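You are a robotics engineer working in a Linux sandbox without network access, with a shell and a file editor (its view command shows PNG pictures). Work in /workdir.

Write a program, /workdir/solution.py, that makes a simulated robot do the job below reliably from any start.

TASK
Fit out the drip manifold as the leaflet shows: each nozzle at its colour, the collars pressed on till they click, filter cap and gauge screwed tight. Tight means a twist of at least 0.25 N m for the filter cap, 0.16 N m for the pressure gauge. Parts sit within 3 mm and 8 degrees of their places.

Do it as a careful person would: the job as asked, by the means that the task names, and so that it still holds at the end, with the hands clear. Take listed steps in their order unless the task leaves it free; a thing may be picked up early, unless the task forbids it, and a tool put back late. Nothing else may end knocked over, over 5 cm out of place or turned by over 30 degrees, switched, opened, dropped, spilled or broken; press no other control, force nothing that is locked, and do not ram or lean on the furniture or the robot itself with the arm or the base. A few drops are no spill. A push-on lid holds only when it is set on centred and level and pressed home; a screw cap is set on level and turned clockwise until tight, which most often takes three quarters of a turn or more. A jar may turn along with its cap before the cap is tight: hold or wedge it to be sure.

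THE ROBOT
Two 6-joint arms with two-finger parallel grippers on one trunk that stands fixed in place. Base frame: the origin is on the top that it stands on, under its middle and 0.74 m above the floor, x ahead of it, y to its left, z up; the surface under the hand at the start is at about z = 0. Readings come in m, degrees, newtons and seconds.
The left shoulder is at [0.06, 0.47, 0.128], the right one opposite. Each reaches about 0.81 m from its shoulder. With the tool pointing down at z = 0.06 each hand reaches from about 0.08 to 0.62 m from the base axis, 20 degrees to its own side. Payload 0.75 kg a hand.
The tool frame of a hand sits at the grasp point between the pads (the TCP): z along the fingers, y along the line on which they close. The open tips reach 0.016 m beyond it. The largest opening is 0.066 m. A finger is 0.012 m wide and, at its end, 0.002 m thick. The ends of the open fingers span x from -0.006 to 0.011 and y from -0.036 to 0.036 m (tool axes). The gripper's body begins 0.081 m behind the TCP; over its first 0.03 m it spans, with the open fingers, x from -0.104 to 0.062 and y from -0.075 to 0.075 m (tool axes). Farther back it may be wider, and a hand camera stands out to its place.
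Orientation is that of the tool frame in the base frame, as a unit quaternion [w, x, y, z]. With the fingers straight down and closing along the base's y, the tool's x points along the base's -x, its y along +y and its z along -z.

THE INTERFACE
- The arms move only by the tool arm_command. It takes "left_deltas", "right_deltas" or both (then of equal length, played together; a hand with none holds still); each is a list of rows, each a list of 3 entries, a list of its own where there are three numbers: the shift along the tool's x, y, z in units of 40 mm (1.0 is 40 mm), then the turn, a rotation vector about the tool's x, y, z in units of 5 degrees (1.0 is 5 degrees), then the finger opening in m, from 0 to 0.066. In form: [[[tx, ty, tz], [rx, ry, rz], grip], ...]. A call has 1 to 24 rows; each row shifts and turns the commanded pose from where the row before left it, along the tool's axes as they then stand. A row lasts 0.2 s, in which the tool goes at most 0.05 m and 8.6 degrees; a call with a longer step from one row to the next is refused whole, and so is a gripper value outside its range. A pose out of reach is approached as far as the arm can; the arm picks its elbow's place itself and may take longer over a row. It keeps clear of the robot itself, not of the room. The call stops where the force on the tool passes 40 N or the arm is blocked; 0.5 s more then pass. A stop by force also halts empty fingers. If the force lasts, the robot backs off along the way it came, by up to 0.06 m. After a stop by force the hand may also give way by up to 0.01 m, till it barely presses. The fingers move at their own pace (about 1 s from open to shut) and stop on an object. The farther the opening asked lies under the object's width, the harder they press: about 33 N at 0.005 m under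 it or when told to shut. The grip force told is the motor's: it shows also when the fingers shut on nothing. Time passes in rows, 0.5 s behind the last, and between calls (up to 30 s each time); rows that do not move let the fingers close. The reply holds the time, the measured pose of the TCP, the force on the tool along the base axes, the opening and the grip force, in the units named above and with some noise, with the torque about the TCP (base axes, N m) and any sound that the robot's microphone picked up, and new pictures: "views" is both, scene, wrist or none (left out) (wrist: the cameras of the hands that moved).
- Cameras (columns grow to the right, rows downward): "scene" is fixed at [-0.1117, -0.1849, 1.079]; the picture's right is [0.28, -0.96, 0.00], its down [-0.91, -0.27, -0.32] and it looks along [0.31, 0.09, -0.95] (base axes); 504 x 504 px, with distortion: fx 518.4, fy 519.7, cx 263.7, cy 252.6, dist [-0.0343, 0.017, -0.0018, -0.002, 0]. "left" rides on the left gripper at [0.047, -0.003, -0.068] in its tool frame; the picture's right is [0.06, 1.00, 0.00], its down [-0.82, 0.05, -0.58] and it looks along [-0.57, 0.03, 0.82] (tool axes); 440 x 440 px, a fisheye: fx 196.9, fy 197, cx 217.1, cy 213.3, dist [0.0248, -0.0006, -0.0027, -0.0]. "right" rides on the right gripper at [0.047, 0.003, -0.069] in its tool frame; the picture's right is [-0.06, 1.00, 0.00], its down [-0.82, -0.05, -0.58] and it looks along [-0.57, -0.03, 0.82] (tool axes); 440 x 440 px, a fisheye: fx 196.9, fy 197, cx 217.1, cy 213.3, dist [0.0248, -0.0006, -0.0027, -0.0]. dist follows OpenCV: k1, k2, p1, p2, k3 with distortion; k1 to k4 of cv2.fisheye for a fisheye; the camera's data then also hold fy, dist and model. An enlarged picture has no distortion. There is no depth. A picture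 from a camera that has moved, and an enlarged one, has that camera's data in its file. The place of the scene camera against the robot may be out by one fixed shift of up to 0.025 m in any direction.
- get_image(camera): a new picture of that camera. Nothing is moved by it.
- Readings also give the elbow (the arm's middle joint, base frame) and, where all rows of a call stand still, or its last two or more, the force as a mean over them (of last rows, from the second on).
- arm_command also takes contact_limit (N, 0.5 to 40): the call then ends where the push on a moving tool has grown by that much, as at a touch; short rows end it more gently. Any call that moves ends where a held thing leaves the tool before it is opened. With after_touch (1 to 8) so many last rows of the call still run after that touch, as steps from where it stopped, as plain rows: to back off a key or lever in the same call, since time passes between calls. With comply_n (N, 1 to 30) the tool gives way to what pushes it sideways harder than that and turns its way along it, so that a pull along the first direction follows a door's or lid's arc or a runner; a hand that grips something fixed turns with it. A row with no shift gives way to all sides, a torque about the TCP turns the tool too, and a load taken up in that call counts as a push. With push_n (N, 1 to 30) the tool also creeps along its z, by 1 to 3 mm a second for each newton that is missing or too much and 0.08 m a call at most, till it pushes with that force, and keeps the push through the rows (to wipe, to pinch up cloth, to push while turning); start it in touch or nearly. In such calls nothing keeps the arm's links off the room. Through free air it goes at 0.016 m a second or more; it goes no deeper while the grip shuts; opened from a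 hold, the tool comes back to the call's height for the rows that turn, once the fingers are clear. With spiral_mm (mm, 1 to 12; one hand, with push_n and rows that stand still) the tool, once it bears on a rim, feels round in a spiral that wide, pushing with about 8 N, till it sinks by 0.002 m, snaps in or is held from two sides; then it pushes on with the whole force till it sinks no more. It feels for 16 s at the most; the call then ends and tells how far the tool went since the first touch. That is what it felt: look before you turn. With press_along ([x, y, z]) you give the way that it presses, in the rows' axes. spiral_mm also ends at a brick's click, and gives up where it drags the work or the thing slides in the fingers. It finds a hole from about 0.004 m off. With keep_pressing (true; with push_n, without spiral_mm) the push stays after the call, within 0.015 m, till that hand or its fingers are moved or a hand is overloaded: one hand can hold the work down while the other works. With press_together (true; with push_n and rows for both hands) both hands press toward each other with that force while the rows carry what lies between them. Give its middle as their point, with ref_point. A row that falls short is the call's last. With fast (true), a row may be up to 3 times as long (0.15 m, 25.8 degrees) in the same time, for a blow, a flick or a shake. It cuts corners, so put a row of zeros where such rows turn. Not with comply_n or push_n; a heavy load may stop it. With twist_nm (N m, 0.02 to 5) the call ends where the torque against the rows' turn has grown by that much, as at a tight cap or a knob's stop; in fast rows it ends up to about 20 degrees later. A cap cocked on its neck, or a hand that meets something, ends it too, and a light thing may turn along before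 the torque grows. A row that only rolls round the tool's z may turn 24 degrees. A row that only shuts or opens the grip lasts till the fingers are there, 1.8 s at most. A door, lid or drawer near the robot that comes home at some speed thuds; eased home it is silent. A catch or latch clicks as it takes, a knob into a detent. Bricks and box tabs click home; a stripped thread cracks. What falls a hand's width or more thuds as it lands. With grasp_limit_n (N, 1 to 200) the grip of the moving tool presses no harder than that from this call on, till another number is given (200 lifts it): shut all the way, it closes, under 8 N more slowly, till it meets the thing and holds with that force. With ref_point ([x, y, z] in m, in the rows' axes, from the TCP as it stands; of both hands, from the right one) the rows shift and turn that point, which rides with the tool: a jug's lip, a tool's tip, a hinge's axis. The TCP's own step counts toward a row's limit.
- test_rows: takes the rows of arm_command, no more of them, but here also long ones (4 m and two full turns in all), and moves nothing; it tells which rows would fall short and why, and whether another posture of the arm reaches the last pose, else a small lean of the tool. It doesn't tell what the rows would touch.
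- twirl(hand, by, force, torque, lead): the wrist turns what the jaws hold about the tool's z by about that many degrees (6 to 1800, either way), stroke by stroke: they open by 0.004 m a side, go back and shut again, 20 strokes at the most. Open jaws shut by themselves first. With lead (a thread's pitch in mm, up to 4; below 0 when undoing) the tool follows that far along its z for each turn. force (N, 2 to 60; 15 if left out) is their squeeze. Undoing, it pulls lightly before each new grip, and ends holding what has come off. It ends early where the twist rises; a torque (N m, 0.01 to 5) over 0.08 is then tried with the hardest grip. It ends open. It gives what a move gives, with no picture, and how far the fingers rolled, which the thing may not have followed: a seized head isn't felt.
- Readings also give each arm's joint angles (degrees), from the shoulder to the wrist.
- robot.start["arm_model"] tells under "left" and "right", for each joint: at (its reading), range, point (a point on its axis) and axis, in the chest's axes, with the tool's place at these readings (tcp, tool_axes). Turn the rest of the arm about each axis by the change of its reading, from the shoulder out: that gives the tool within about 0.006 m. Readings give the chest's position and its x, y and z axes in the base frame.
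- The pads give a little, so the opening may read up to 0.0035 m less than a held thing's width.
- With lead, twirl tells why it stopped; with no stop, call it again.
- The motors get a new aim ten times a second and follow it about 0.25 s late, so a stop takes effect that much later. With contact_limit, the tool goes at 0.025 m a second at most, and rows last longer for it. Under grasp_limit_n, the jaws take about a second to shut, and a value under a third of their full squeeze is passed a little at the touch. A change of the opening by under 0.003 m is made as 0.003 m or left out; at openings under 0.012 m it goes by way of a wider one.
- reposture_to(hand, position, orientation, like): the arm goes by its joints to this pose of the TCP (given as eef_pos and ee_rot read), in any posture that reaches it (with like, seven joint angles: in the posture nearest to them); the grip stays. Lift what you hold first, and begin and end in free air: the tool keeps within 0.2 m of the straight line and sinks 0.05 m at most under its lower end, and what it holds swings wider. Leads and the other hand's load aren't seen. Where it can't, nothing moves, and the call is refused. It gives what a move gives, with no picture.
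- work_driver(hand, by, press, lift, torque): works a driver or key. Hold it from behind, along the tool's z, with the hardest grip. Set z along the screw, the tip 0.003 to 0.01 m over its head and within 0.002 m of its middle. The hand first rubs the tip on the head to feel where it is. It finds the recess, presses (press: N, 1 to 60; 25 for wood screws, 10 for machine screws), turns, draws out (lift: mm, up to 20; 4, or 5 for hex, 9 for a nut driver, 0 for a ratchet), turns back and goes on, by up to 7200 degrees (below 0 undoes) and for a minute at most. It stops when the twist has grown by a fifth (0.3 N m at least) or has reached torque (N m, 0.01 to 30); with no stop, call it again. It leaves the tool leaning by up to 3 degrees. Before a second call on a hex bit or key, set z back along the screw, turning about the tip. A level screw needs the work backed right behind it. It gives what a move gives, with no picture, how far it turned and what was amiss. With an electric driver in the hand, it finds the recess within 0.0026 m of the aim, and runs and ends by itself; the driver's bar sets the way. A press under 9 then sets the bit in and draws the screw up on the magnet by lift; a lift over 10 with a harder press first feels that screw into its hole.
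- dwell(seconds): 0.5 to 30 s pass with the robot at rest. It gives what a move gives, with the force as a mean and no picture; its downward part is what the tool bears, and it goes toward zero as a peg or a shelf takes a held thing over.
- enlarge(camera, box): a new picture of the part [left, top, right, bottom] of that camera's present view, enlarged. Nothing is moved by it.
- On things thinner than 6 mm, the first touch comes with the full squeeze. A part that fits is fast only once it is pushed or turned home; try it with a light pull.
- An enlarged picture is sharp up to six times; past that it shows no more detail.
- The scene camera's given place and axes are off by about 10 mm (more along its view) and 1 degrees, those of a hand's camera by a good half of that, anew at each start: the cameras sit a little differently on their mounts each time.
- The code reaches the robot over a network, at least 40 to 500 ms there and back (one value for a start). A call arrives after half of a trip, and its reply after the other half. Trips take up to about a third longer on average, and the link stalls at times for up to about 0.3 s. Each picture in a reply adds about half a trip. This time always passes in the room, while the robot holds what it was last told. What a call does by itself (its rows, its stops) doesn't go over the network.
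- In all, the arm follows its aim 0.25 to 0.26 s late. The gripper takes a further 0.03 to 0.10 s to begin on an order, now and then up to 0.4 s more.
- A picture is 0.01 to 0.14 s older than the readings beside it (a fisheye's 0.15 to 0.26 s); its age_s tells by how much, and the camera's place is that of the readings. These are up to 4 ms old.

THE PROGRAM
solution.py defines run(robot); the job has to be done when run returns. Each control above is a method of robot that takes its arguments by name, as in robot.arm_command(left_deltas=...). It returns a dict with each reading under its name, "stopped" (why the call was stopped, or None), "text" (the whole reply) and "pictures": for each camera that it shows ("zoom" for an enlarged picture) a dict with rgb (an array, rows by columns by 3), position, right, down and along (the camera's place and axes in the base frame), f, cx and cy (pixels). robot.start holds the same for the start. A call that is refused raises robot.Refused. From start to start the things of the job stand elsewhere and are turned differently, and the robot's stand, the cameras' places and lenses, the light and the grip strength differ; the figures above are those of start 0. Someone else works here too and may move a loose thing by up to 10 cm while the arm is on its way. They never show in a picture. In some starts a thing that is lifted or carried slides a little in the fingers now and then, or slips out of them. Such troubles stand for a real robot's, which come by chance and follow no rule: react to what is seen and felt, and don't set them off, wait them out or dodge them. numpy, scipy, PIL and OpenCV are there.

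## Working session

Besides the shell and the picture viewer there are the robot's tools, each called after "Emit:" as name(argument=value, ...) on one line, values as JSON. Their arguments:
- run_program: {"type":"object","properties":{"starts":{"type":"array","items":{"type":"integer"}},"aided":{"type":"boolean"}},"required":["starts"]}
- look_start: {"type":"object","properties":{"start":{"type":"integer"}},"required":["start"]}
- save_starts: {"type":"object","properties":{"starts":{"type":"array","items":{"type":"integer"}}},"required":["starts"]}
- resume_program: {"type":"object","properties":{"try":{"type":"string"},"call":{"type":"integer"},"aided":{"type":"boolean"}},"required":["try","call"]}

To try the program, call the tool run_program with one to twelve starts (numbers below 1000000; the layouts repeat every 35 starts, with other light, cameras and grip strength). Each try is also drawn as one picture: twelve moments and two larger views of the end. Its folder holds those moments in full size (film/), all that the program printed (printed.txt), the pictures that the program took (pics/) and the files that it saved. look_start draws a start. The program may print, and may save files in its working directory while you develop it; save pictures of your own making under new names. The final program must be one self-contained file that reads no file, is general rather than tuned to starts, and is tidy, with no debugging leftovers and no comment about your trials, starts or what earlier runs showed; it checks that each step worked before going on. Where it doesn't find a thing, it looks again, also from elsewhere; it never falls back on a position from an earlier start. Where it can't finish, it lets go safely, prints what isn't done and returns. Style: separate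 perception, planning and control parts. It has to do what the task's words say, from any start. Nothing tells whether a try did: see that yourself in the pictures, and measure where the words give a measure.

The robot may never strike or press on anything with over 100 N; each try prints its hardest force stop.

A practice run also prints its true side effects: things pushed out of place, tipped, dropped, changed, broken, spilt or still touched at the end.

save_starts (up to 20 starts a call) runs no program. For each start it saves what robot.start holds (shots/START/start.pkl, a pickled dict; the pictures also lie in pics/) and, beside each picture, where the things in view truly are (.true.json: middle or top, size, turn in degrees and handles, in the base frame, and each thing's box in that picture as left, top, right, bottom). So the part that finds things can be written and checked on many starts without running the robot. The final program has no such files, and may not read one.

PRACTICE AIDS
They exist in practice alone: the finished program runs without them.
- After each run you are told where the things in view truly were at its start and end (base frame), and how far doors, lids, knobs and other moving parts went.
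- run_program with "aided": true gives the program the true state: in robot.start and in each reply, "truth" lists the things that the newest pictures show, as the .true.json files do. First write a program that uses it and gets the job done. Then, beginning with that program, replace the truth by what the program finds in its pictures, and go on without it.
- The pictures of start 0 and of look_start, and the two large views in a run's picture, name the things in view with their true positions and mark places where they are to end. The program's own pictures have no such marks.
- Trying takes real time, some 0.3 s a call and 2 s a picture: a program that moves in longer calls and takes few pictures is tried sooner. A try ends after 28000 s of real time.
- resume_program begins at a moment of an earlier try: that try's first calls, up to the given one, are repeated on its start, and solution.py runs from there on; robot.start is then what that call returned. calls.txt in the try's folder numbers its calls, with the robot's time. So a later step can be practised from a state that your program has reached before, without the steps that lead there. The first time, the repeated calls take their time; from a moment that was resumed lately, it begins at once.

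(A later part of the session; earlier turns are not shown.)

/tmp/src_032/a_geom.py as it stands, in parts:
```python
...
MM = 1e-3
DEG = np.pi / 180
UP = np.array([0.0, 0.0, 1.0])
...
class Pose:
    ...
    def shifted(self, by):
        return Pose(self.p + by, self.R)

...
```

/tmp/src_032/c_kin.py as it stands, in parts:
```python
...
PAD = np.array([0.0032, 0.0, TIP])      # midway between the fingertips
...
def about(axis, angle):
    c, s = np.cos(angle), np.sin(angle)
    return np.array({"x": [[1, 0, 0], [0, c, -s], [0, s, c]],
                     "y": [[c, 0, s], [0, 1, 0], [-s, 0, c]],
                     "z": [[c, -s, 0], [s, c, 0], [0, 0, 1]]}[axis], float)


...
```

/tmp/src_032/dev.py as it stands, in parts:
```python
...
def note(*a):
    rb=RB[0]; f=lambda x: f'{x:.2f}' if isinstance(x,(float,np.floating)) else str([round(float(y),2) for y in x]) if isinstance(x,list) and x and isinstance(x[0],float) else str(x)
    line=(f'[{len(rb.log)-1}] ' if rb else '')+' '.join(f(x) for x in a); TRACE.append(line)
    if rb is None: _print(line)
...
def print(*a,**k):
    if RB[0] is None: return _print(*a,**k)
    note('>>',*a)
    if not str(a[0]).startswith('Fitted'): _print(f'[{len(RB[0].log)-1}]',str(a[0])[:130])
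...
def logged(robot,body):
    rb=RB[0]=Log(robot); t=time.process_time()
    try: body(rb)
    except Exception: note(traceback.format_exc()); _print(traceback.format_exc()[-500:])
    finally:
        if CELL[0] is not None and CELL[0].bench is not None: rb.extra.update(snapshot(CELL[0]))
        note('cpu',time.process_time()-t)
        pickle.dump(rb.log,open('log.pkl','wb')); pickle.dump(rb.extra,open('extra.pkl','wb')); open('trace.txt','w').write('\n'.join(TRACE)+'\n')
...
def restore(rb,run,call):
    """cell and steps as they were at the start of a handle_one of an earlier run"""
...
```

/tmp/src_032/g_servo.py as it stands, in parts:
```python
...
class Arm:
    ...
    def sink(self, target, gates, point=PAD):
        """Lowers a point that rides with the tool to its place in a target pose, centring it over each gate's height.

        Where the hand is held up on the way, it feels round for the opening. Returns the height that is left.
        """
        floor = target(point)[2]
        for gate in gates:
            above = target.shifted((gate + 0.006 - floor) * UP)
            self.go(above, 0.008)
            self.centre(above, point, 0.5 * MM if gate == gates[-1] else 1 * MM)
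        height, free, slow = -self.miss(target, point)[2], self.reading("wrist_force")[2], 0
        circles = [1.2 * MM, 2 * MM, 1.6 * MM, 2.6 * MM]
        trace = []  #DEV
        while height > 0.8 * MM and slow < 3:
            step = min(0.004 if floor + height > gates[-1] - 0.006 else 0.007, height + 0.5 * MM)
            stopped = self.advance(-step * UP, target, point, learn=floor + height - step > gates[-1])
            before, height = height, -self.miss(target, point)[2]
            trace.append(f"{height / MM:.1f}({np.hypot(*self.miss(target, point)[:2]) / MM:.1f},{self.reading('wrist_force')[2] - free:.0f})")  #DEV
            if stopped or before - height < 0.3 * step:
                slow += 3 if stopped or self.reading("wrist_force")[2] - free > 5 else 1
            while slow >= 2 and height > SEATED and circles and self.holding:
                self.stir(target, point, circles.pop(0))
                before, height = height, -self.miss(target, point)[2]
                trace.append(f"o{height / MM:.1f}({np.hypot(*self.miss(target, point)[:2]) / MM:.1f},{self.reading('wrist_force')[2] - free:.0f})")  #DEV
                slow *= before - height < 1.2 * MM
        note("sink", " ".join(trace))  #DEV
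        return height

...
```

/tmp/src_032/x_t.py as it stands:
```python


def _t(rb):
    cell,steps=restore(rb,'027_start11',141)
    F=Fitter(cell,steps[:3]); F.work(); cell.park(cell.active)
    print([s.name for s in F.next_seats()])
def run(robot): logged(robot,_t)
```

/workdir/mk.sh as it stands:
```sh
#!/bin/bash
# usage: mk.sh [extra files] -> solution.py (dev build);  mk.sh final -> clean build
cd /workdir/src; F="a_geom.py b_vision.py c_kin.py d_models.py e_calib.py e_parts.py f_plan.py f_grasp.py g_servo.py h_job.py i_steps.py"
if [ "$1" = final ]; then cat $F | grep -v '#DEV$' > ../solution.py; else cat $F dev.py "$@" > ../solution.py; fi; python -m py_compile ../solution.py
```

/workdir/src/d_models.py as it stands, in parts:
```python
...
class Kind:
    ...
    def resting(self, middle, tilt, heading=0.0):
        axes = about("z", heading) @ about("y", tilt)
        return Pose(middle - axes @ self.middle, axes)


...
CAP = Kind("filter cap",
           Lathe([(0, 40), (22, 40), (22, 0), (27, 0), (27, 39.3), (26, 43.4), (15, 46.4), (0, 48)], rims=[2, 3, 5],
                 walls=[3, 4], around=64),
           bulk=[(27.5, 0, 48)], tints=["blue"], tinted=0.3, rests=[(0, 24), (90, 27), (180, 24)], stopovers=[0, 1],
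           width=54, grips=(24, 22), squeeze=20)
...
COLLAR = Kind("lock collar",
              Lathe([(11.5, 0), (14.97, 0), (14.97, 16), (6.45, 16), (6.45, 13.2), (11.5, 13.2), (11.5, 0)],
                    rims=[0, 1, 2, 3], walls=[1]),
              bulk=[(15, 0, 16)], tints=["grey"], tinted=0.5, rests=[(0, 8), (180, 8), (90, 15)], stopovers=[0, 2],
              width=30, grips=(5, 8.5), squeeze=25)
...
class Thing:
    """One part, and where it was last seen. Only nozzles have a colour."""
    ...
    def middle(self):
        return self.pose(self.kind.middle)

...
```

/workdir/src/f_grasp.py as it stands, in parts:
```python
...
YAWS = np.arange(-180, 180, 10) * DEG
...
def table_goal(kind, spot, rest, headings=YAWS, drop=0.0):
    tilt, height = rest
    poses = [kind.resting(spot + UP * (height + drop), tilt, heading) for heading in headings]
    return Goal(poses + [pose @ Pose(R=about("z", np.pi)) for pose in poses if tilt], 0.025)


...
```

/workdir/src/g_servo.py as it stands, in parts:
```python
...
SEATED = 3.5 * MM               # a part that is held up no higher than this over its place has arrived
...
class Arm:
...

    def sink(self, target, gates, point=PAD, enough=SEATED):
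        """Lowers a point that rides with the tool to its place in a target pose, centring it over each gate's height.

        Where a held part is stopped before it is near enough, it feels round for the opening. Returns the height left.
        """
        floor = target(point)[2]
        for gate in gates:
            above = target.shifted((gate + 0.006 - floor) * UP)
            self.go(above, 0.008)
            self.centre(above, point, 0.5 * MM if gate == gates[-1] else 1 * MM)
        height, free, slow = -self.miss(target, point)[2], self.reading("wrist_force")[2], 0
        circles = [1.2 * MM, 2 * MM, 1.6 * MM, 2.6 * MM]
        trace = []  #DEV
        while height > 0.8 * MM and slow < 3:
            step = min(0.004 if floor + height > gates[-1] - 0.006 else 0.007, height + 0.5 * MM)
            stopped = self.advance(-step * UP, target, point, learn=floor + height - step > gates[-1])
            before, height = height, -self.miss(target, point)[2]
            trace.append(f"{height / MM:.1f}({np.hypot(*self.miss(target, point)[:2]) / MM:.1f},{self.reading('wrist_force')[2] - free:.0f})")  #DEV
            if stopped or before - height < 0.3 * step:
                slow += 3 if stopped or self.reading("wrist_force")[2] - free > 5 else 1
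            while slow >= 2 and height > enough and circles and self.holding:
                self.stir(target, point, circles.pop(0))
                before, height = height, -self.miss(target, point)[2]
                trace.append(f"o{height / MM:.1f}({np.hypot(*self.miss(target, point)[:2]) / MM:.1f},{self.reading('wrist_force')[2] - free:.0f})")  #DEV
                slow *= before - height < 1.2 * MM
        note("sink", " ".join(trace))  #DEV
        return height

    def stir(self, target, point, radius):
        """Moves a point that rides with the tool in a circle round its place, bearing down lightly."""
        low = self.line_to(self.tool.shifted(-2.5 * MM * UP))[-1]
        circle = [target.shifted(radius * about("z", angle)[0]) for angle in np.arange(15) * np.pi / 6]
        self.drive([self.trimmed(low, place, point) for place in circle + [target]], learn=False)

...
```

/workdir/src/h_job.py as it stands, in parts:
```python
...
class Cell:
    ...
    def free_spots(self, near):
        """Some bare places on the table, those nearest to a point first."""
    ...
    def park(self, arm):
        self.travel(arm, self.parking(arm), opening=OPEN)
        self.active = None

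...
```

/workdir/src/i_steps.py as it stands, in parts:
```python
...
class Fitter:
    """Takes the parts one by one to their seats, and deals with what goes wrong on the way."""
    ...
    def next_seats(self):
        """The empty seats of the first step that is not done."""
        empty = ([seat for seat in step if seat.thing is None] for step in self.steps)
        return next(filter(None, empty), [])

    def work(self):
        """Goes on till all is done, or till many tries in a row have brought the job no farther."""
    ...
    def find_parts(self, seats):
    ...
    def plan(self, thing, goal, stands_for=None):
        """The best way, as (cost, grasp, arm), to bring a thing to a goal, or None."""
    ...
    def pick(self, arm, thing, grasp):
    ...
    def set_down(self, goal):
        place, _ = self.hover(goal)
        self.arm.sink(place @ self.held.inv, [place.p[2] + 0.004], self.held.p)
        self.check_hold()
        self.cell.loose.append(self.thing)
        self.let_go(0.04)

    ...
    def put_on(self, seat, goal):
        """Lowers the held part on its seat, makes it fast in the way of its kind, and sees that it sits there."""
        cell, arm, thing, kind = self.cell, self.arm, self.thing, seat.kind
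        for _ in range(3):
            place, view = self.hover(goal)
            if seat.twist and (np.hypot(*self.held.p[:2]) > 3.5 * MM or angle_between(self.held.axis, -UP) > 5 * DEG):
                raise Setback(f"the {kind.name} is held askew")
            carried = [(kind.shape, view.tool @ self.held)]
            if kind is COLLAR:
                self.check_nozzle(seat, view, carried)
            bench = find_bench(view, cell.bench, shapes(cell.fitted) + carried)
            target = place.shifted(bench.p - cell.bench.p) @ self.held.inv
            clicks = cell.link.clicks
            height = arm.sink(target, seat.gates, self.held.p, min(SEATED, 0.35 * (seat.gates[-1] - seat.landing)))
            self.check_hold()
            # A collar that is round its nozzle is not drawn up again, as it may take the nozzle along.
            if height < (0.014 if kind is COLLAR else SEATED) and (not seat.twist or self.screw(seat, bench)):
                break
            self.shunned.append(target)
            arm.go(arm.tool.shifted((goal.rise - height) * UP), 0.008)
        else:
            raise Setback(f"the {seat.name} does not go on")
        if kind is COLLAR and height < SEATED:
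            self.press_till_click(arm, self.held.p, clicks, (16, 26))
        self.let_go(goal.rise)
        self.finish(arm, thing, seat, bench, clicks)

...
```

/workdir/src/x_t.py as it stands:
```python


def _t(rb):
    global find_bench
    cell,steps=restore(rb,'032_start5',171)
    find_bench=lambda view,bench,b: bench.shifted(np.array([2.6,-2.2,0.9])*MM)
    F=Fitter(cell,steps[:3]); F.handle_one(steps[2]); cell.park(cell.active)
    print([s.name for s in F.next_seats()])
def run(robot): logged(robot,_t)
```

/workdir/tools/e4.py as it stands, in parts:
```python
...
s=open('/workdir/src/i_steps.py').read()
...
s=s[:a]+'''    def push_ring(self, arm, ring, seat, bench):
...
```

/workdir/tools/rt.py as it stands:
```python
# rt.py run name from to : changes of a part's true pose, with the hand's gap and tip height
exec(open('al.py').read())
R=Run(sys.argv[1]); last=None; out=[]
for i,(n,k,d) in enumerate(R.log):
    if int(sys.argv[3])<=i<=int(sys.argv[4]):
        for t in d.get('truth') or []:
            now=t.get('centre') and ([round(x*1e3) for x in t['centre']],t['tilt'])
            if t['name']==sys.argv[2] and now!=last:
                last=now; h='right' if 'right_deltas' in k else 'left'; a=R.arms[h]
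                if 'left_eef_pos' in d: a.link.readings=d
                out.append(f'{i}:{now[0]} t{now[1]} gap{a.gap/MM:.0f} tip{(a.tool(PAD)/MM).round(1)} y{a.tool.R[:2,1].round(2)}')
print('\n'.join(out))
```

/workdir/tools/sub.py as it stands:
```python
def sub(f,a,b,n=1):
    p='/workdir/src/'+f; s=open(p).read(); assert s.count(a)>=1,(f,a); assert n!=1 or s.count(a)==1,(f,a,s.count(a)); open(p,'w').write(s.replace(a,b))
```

Emit:
resume_program(try="032_start5", call=171, aided=true)

```text
start 5: the program ran to its end; ended at 584 s after 117 calls; force stops 0; side effects: none; picture: runs/035_start5/film.png
truly, at the start (base frame, m): green nozzle middle [0.084, -0.336, 0.026], turned 5.0 degrees; red nozzle middle [0.161, -0.22, 0.026], turned 39.0 degrees; red nozzle middle [0.345, -0.313, 0.029], turned -90.0 degrees; yellow nozzle middle [0.205, -0.419, 0.026], turned 17.0 degrees; green nozzle middle [0.345, -0.355, 0.029], turned -90.0 degrees; yellow nozzle middle [0.393, -0.51, 0.026], turned 144.0 degrees; filter screen middle [0.216, -0.008, 0.031], turned -16.0 degrees; sealing ring middle [0.286, 0.362, 0.019], turned -52.0 degrees; lock collar middle [0.411, -0.081, 0.008], turned -148.0 degrees; lock collar middle [0.397, -0.161, 0.008], turned 106.0 degrees; lock collar middle [0.403, -0.222, 0.008], turned 76.0 degrees; lock collar middle [0.492, -0.272, 0.008], turned -55.0 degrees; lock collar middle [0.47, -0.214, 0.008], turned -98.0 degrees; lock collar middle [0.439, -0.417, 0.008], turned -87.0 degrees; filter cap middle [0.122, 0.309, 0.024], turned -120.0 degrees; pressure gauge middle [0.422, 0.15, 0.017], turned 168.0 degrees
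truly, at the end (base frame, m): green nozzle middle [0.084, -0.336, 0.026], turned 5.0 degrees; red nozzle middle [0.161, -0.22, 0.026], turned 39.0 degrees; red nozzle middle [0.345, -0.313, 0.029], turned -90.0 degrees; yellow nozzle middle [0.205, -0.419, 0.026], turned 17.0 degrees; green nozzle middle [0.345, -0.355, 0.029], turned -90.0 degrees; yellow nozzle middle [0.393, -0.51, 0.026], turned 144.0 degrees; filter screen middle [0.31, 0.165, 0.085], turned -3.0 degrees; sealing ring middle [0.311, 0.164, 0.078], turned -82.0 degrees; lock collar middle [0.411, -0.081, 0.008], turned -148.0 degrees; lock collar middle [0.397, -0.161, 0.008], turned 106.0 degrees; lock collar middle [0.403, -0.222, 0.008], turned 76.0 degrees; lock collar middle [0.492, -0.272, 0.008], turned -55.0 degrees; lock collar middle [0.47, -0.214, 0.008], turned -98.0 degrees; lock collar middle [0.439, -0.417, 0.008], turned -87.0 degrees; filter cap middle [0.31, 0.165, 0.104], turned -59.0 degrees; pressure gauge middle [0.422, 0.15, 0.017], turned 168.0 degrees
[117] []
```

```bash
cd /workdir; cut -c1-220 runs/035_start5/trace.txt; cd tools; python rt.py 035_start5 "filter cap" 11 80 | cut -c1-70 | head -40
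```

```text
[1] == filter cap left [118.55 304.08  24.17] 0.53 lean 0.00
[3] recognise filter cap 0.93 121 0.82 [118.3  306.89  23.65] 0.28
[6] pick miss [-1.3  -0.25  0.33] [ 71. -23. 151.  -0.  52. 131.]
[8] gap 53.10 19.0
[11] held 0.93 97 [-0.28  0.19  0.1  -0.06 -0.24 -0.  ]
[21] sink 3.9(0.7,0) 1.6(1.3,3) 1.6(1.3,3) 1.6(1.1,5) o1.4(1.1,7) o0.6(0.7,6)
[22] press 4 [ 0.9 -0.6  9.1] [308.45 158.56  90.58]
[24] stroke 284.69 [-0.04 -0.05  0.  ] [ 0.7 -1.1 -0.8] [ 0.76 -2.17 90.43]
[31] !! None stopped in row 5 (left hand): the torque grew by the amount asked; the commanded pose is now the measured one
[31] stroke 356.18 [ 0.02  0.02 -0.06] [ 2.4 -0.4  3. ] [-9.19  1.54 86.54]
[79] tighten [0.   0.07 0.07 0.11 0.07 0.06 0.06 0.07 0.1  0.08 0.1  0.13 0.11 0.09 0.11 0.08 0.05 0.07 0.14 0.07 0.07 0.05 0.1  0.09 0.09 0.07 0.11 0.02 0.1  0.07 0.07 0.03 0.02 0.06 0.04 0.   0.04 0.06 0.01 0.04]
[80] stroke 456.33 [ 0.08 -0.1   0.08] [-0.7  0.4 -3.5] [ 1.17  1.66 86.85]
[87] stroke 755.77 [0.14 0.   0.02] [-2.3  3.7  0. ] [-1.22  2.84 86.76]
[95] stroke 1055.51 [0.1  0.01 0.04] [-2.5  2.2  0.1] [-0.71  2.64 83.92]
[102] !! None stopped in row 24 (left hand): the torque grew by the amount asked; the commanded pose is now the measured one
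[102] stroke 1223.82 [-0.07 -0.05 -0.12] [0.  0.2 0.3] [-2.23  3.22 79.46]
[113] tighten [0.06 0.39 0.4  0.39 0.5 ]
[116] on seat 0.66 122 [-1.72  1.4  -0.24 -1.25 -0.69 -0.  ]
[116] >> Fitted: filter cap
[117] >> []
[117] cpu 2.07
11:[309, 166, 165] t0 gap66 tip[305.6 160.6 137.8] y[-0.76  0.65]
12:[314, 161, 149] t1 gap53 tip[309.2 156.2 148.4] y[-0.99  0.17]
13:[313, 162, 149] t0 gap53 tip[307.9 157.  148.4] y[-0.99  0.17]
14:[312, 162, 121] t0 gap53 tip[307.1 156.7 121.1] y[-0.98  0.17]
15:[313, 162, 121] t0 gap53 tip[307.8 156.9 120.9] y[-0.98  0.18]
16:[313, 161, 118] t0 gap53 tip[308.1 156.3 117.9] y[-0.98  0.18]
17:[313, 161, 116] t1 gap53 tip[308.2 155.7 115.6] y[-0.98  0.19]
21:[313, 161, 116] t2 gap53 tip[307.9 156.3 114.6] y[-0.98  0.21]
24:[313, 160, 117] t2 gap53 tip[311.  156.4 115.1] y[-0.46 -0.89]
25:[310, 165, 113] t0 gap63 tip[311.7 156.7 115.4] y[-0.46 -0.89]
31:[310, 165, 112] t0 gap52 tip[296.9 159.8 111.2] y[-0.35  0.94]
33:[310, 165, 113] t0 gap64 tip[300.1 154.4 111.8] y[-1.   -0.02]
49:[310, 165, 112] t0 gap51 tip[300.6 157.7 113.3] y[-0.68  0.73]
73:[310, 165, 111] t0 gap51 tip[304.4 169.  112.3] y[0.98 0.22]
80:[310, 165, 110] t0 gap51 tip[311.5 159.8 111.5] y[-0.46 -0.89]
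```

```bash
cd /workdir/tools; cat > e7.py <<'EOF'
from sub import sub
sub('g_servo.py','''    def sink(self, target, gates, point=PAD, enough=SEATED):
        """Lowers a point that rides with the tool to its place in a target pose, centring it over each gate's height.

        Where a held part is stopped before it is near enough, it feels round for the opening. Returns the height left.
''','''    def sink(self, target, gates, point=PAD, feel=True):
        """Lowers a point that rides with the tool to its place in a target pose, centring it over each gate's height.

        Where a held part is stopped on the way, it may feel round for the opening. Returns the height that is left.
''')
sub('g_servo.py','while slow >= 2 and height > enough and circles','while slow >= 2 and height > SEATED and circles')
sub('g_servo.py','circles = [1.2 * MM, 2 * MM, 1.6 * MM, 2.6 * MM]','circles = [1.2 * MM, 2 * MM, 1.6 * MM, 2.6 * MM] * feel')
sub('g_servo.py','''    def stir(self, target, point, radius):''','''    def probe(self, target, gates, point):
        """Sinks a part whose blunt rim does not slide at places round a target, till it goes all the way in.

        Returns the height that is left, and the shift at which that was reached.
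        """
        tried = []
        for shift in [np.zeros(3)] + [2.6 * MM * about("z", angle * DEG)[0] for angle in (0, 120, 240, 60, 180, 300)]:
            tried.append((self.sink(target.shifted(shift), gates[-1:] if tried else gates, point, feel=False), shift))
            if tried[-1][0] < 1 * MM or not self.holding:
                return tried[-1]
        shift = min(tried, key=lambda item: item[0] + 0.3 * np.linalg.norm(item[1]))[1]
        return self.sink(target.shifted(shift), gates[-1:], point, feel=False), shift

    def stir(self, target, point, radius):''')
sub('i_steps.py','''            height = arm.sink(target, seat.gates, self.held.p, min(SEATED, 0.35 * (seat.gates[-1] - seat.landing)))
''','''            if kind is CAP:
                height, shift = arm.probe(target, seat.gates, self.held.p)
                bench = bench.shifted(shift)
            else:
                height = arm.sink(target, seat.gates, self.held.p)
''')
EOF
python e7.py; cd ..; ./mk.sh x_t.py
```

```text
(no output)
```

Emit:
resume_program(try="032_start5", call=171, aided=true)

```text
start 5: the program ran to its end; ended at 560 s after 89 calls; force stops 0; side effects: none; picture: runs/036_start5/film.png
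truly, at the start (base frame, m): green nozzle middle [0.084, -0.336, 0.026], turned 5.0 degrees; red nozzle middle [0.161, -0.22, 0.026], turned 39.0 degrees; red nozzle middle [0.345, -0.313, 0.029], turned -90.0 degrees; yellow nozzle middle [0.205, -0.419, 0.026], turned 17.0 degrees; green nozzle middle [0.345, -0.355, 0.029], turned -90.0 degrees; yellow nozzle middle [0.393, -0.51, 0.026], turned 144.0 degrees; filter screen middle [0.216, -0.008, 0.031], turned -16.0 degrees; sealing ring middle [0.286, 0.362, 0.019], turned -52.0 degrees; lock collar middle [0.411, -0.081, 0.008], turned -148.0 degrees; lock collar middle [0.397, -0.161, 0.008], turned 106.0 degrees; lock collar middle [0.403, -0.222, 0.008], turned 76.0 degrees; lock collar middle [0.492, -0.272, 0.008], turned -55.0 degrees; lock collar middle [0.47, -0.214, 0.008], turned -98.0 degrees; lock collar middle [0.439, -0.417, 0.008], turned -87.0 degrees; filter cap middle [0.122, 0.309, 0.024], turned -120.0 degrees; pressure gauge middle [0.422, 0.15, 0.017], turned 168.0 degrees
truly, at the end (base frame, m): green nozzle middle [0.084, -0.336, 0.026], turned 5.0 degrees; red nozzle middle [0.161, -0.22, 0.026], turned 39.0 degrees; red nozzle middle [0.345, -0.313, 0.029], turned -90.0 degrees; yellow nozzle middle [0.205, -0.419, 0.026], turned 17.0 degrees; green nozzle middle [0.345, -0.355, 0.029], turned -90.0 degrees; yellow nozzle middle [0.393, -0.51, 0.026], turned 144.0 degrees; filter screen middle [0.31, 0.164, 0.085], turned 3.0 degrees; sealing ring middle [0.311, 0.164, 0.078], turned -82.0 degrees; lock collar middle [0.411, -0.081, 0.008], turned -148.0 degrees; lock collar middle [0.397, -0.161, 0.008], turned 106.0 degrees; lock collar middle [0.403, -0.222, 0.008], turned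 76.0 degrees; lock collar middle [0.492, -0.272, 0.008], turned -55.0 degrees; lock collar middle [0.47, -0.214, 0.008], turned -98.0 degrees; lock collar middle [0.439, -0.417, 0.008], turned -87.0 degrees; filter cap middle [0.31, 0.165, 0.104], turned -101.0 degrees; pressure gauge middle [0.422, 0.15, 0.017], turned 168.0 degrees
[89] []
```

```bash
cd /workdir; cut -c1-220 runs/036_start5/trace.txt; cd tools; python rt.py 036_start5 "filter cap" 14 80 | cut -c1-26 | head -40 | tr '\n' ' '
```

```text
[1] == filter cap left [118.55 304.08  24.17] 0.53 lean 0.00
[3] recognise filter cap 0.93 121 0.84 [118.3  306.93  23.66] 0.29
[6] pick miss [-1.23  0.19 -0.16] [ 71. -23. 151.  -0.  52. 131.]
[8] gap 53.10 18.8
[11] held 0.95 97 [-0.47  0.2   0.06 -0.04 -0.27 -0.  ]
[26] sink 5.4(1.4,0) 2.1(1.7,4) 1.9(1.6,4) 1.8(1.5,4) 1.8(1.7,6)
[35] sink 5.2(1.3,2) 2.3(1.6,2) 1.7(1.5,5) 1.6(1.8,6)
[43] sink 5.2(2.2,1) 1.5(1.6,5) 1.4(1.7,4) 1.4(1.6,5)
[53] sink 4.8(0.3,1) 1.4(0.4,0) -0.8(1.4,1)
[54] press 4 [-2.7  2.5  8.5] [305.33 161.84  89.37]
[56] stroke 284.47 [0.21 0.03 0.05] [ 1.4  0.  -5. ] [-0.7   0.31 86.46]
[63] stroke 583.82 [-0.06  0.06  0.08] [ 1.4 -2.1 -0.7] [ 0.38 -0.29 85.  ]
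[69] stroke 883.25 [0.22 0.   0.04] [ 1.6 -3.3 -0.1] [-0.16  0.19 84.63]
[77] !! None stopped in row 5 (left hand): the torque grew by the amount asked; the commanded pose is now the measured one
[77] stroke 1092.63 [ 0.09  0.11 -0.14] [1.8 0.4 0.2] [ 0.04  3.72 81.47]
[85] tighten [0.01 0.61]
[88] on seat 0.80 121 [-0.86 -0.66 -0.59 -0.96  0.06  0.04]
[88] >> Fitted: filter cap
[89] >> []
[89] cpu 1.80
14:[313, 161, 147] t0 gap5 15:[314, 161, 123] t0 gap5 16:[313, 162, 123] t0 gap5 17:[313, 162, 124] t0 gap5 18:[311, 162, 124] t1 gap5 19:[313, 161, 124] t0 gap5 20:[313, 162, 124] t0 gap5 22:[312, 162, 120] t0 gap5 23:[313, 161, 116] t1 gap5 24:[313, 161, 116] t0 gap5 27:[315, 162, 121] t1 gap5 28:[316, 161, 121] t1 gap5 29:[316, 162, 121] t1 gap5 30:[315, 162, 122] t1 gap5 32:[316, 162, 119] t0 gap5 33:[317, 161, 117] t0 gap5 34:[316, 161, 116] t0 gap5 35:[317, 161, 116] t0 gap5 36:[311, 161, 121] t1 gap5 37:[311, 160, 122] t1 gap5 38:[312, 159, 122] t1 gap5 39:[312, 160, 122] t1 gap5 40:[312, 158, 120] t1 gap5 41:[313, 159, 116] t1 gap5 44:[312, 166, 121] t1 gap5 45:[311, 165, 121] t1 gap5 46:[311, 164, 121] t1 gap5 47:[311, 165, 121] t1 gap5 48:[312, 163, 121] t1 gap5 49:[312, 164, 121] t1 gap5 50:[311, 165, 121] t1 gap5 51:[311, 164, 119] t1 gap5 52:[311, 164, 116] t1 gap5 53:[310, 165, 113] t0 gap5 56:[310, 165, 111] t0 gap5 63:[310, 165, 108] t0 gap5 69:[310, 165, 106] t0 gap5 76:[310, 165, 104] t0 gap5 
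```

```bash
cd /workdir; cat > src/x_t.py <<'EOF'


def _t(rb):
    cell,steps=restore(rb,'032_start9',506)
    F=Fitter(cell,steps)
    th=max(cell.loose,key=lambda t:t.middle[1])
    for rest in (COLLAR.rests[2],COLLAR.rests[1]):
        for spot in cell.free_spots(np.array([.42,-.3,0])):
            goal=table_goal(COLLAR,spot,rest,YAWS if rest[0]>2 else [h for h in YAWS[::3] if F.plan(Thing(COLLAR,COLLAR.resting(spot+rest[1]*UP,rest[0],h)),table_goal(COLLAR,spot,COLLAR.rests[1]),th)] or YAWS); way=F.plan(th,goal)
            if way: break
        F.pick(way[2],th,way[1]); F.set_down(goal)
    note('flipped',th.middle/MM,th.tilt/DEG)
    F.lost_near=th.middle; cell.loose.remove(th)
    F.find_parts(F.next_seats())
    F.work(); cell.park(cell.active)
    print([s.name for s in F.next_seats()])
def run(robot): logged(robot,_t)
EOF
./mk.sh x_t.py
```

```text
(no output)
```

Emit:
resume_program(try="032_start9", call=506, aided=true)

```text
start 9: the program ran to its end; ended at 1464 s after 127 calls; force stops 0; side effects: none; picture: runs/037_start9/film.png
truly, at the start (base frame, m): green nozzle middle [0.248, -0.342, 0.026], turned -78.0 degrees; red nozzle middle [0.299, -0.309, 0.029], turned -89.0 degrees; red nozzle middle [0.349, -0.308, 0.029], turned -89.0 degrees; yellow nozzle middle [0.172, -0.353, 0.026], turned -143.0 degrees; green nozzle middle [0.35, -0.35, 0.029], turned -89.0 degrees; yellow nozzle middle [0.45, -0.392, 0.026], turned 3.0 degrees; filter screen middle [0.417, 0.173, 0.031], turned -109.0 degrees; sealing ring middle [0.385, 0.368, 0.019], turned -92.0 degrees; lock collar middle [0.392, 0.043, 0.008], turned -62.0 degrees; lock collar middle [0.439, -0.055, 0.008], turned -7.0 degrees; lock collar middle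 [0.445, -0.157, 0.008], turned -92.0 degrees; lock collar middle [0.437, -0.246, 0.008], turned -101.0 degrees; lock collar middle [0.459, -0.332, 0.008], turned 18.0 degrees; lock collar middle [0.445, -0.441, 0.008], turned 81.0 degrees; filter cap middle [0.229, 0.31, 0.024], turned -115.0 degrees; pressure gauge middle [0.545, 0.306, 0.017], turned -41.0 degrees
truly, at the end (base frame, m): green nozzle middle [0.31, 0.024, 0.087], turned 101.0 degrees; red nozzle middle [0.31, -0.067, 0.087], turned -65.0 degrees; red nozzle middle [0.31, -0.021, 0.087], turned -56.0 degrees; yellow nozzle middle [0.31, -0.113, 0.087], turned -132.0 degrees; green nozzle middle [0.31, -0.159, 0.087], turned -56.0 degrees; yellow nozzle middle [0.31, -0.205, 0.087], turned 46.0 degrees; sealing ring middle [0.311, 0.165, 0.078], turned -126.0 degrees; lock collar middle [0.31, 0.025, 0.073], turned -58.0 degrees; lock collar middle [0.31, -0.021, 0.073], turned 5.0 degrees; lock collar middle [0.31, -0.067, 0.073], turned -73.0 degrees; lock collar middle [0.31, -0.113, 0.073], turned -68.0 degrees; lock collar middle [0.31, -0.205, 0.073], turned -100.0 degrees; lock collar middle [0.31, -0.159, 0.073], turned 55.0 degrees; filter cap middle [0.31, 0.165, 0.104], turned -125.0 degrees; pressure gauge middle [0.31, 0.088, 0.083], turned -75.0 degrees; nozzle block middle [0.32, -0.351, 0.008], turned -86.0 degrees
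[127] []
```

```bash
cd /workdir; cut -c1-160 runs/037_start9/trace.txt | head -70
```

```text
[3] recognise lock collar 0.97 138 0.90 [ 457.84 -335.1    10.22] 0.24
[7] pick miss [ 0.11 -0.36 -0.44] [   2.   41.   80.   36.   92. -138.]
[9] gap 28.60 22.0
[13] held 0.99 107 [-0.18 -0.15  0.64  0.06 -0.04 -0.07]
[18] sink 6.1(0.3,1) 3.1(0.3,-1) 1.4(0.5,5) 1.4(0.4,6)
[23] recognise lock collar 0.63 139 0.86 [ 365.9  -489.31   16.16] 87.64
[28] pick miss [0.66 0.19 0.18] [-27.  -2. 152.  86.  36.  47.]
[30] gap 28.90 24.5
[35] held 0.75 104 [-1.38 -0.19 -1.6  -0.57  0.39  0.66]
[42] sink 8.9(0.3,1) 4.0(0.4,1) 2.0(0.5,3) 2.1(1.0,5) 2.0(1.0,6)
[44] flipped [ 446.54 -312.16   10.02] 179.18
[48] recognise lock collar 0.75 145 0.98 [ 444.72 -312.53    8.92] 179.93
[48] == lock collar at outlet 5 right [ 443.36 -443.83   10.37] 0.05 lean 0.00
[50] recognise lock collar 0.89 145 0.80 [ 443.72 -444.42   10.39] 0.17
[54] pick miss [ 0.01  0.16 -0.69] [   5.   15.  110.    0.   54. -145.]
[56] gap 28.60 22.5
[59] held 0.87 113 [-0.81 -0.06  0.27 -0.14 -0.13 -0.  ]
[59] bench 0.67 270 [ 0.9  -0.05  0.54]
[74] sink 35.3(1.3,1) 31.5(1.1,2) 26.6(0.8,2) 22.4(0.9,1) 15.9(1.5,1) 8.9(0.5,2) 5.1(0.6,4) 4.9(0.6,12) o1.7(1.2,1) 0.2(0.4,1)
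[75] press 16 [ 0.  -0.3 14.7] [ 307.21 -161.32   64.91]
[77] !! snap None
[77] press 26 [ 1.8  1.2 22.9] [ 307.2  -161.21   59.68]
[81] on seat 0.90 109 [-0.66 -0.53 -0.42  0.05  0.45 -0.  ]
[81] >> Fitted: lock collar at outlet 5
[81] == None right [ 444.72 -312.53    8.92] 179.93 lean 144.00
[83] recognise lock collar 0.71 156 0.92 [ 444.53 -312.22    8.83] 179.76
[87] pick miss [0.36 0.05 0.9 ] [ 38.  34.  89. -31.  79. -48.]
[89] gap 28.60 22.3
[93] held 0.81 103 [ 0.13 -0.19  0.6   0.48  2.63  0.34]
[97] sink 3.6(0.7,-0) 0.5(0.7,0)
[99] == lock collar at outlet 6 right [ 185.5  -289.93   15.42] 90.33 lean 60.00
[102] recognise lock collar 0.92 139 0.69 [ 183.09 -292.     15.19] 89.40
[105] pick miss [ 0.62 -0.04  0.22] [ 31.  -0. 140.  29.  60.  40.]
[107] gap 28.90 24.3
[111] held 0.92 39 [ 0.16 -0.24  1.04  0.65  0.17 -1.12]
[111] bench 0.76 168 [ 1.38 -0.08  0.18]
[120] sink 34.4(0.2,2) 29.2(0.2,1) 23.8(0.5,0) 16.8(0.5,1) 9.3(0.2,1) 2.0(0.2,0) 0.1(0.3,4)
[121] !! snap None
[121] press 16 [-3.7 -3.8 16.8] [ 307.69 -206.79   65.21]
[125] on seat 0.92 112 [ 0.54 -0.23  0.35  0.07  0.09  0.  ]
[125] >> Fitted: lock collar at outlet 6
[127] >> []
[127] cpu 22.86
```

```bash
cd /workdir && ls && cp -r src /tmp/src_037 && cat mk.sh && wc -l src/*.py
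```

```text
__pycache__
mk.sh
pics
runs
shots
solution.py
src
start0
tools
v
#!/bin/bash
# usage: mk.sh [extra files] -> solution.py (dev build);  mk.sh final -> clean build
cd /workdir/src; F="a_geom.py b_vision.py c_kin.py d_models.py e_calib.py e_parts.py f_plan.py f_grasp.py g_servo.py h_job.py i_steps.py"
if [ "$1" = final ]; then cat $F | grep -v '#DEV$' > ../solution.py; else cat $F dev.py "$@" > ../solution.py; fi; python -m py_compile ../solution.py
    89 src/a_geom.py
   316 src/b_vision.py
    80 src/c_kin.py
    32 src/cam.py
   193 src/d_models.py
    61 src/dev.py
   141 src/e_calib.py
   182 src/e_parts.py
    34 src/explib.py
   158 src/f_grasp.py
   195 src/f_plan.py
   315 src/g_servo.py
   224 src/h_job.py
   420 src/i_steps.py
    57 src/x_do.py
    13 src/x_ring.py
    22 src/x_run.py
    17 src/x_stir.py
    17 src/x_t.py
    17 src/x_tq.py
  2583 total
```

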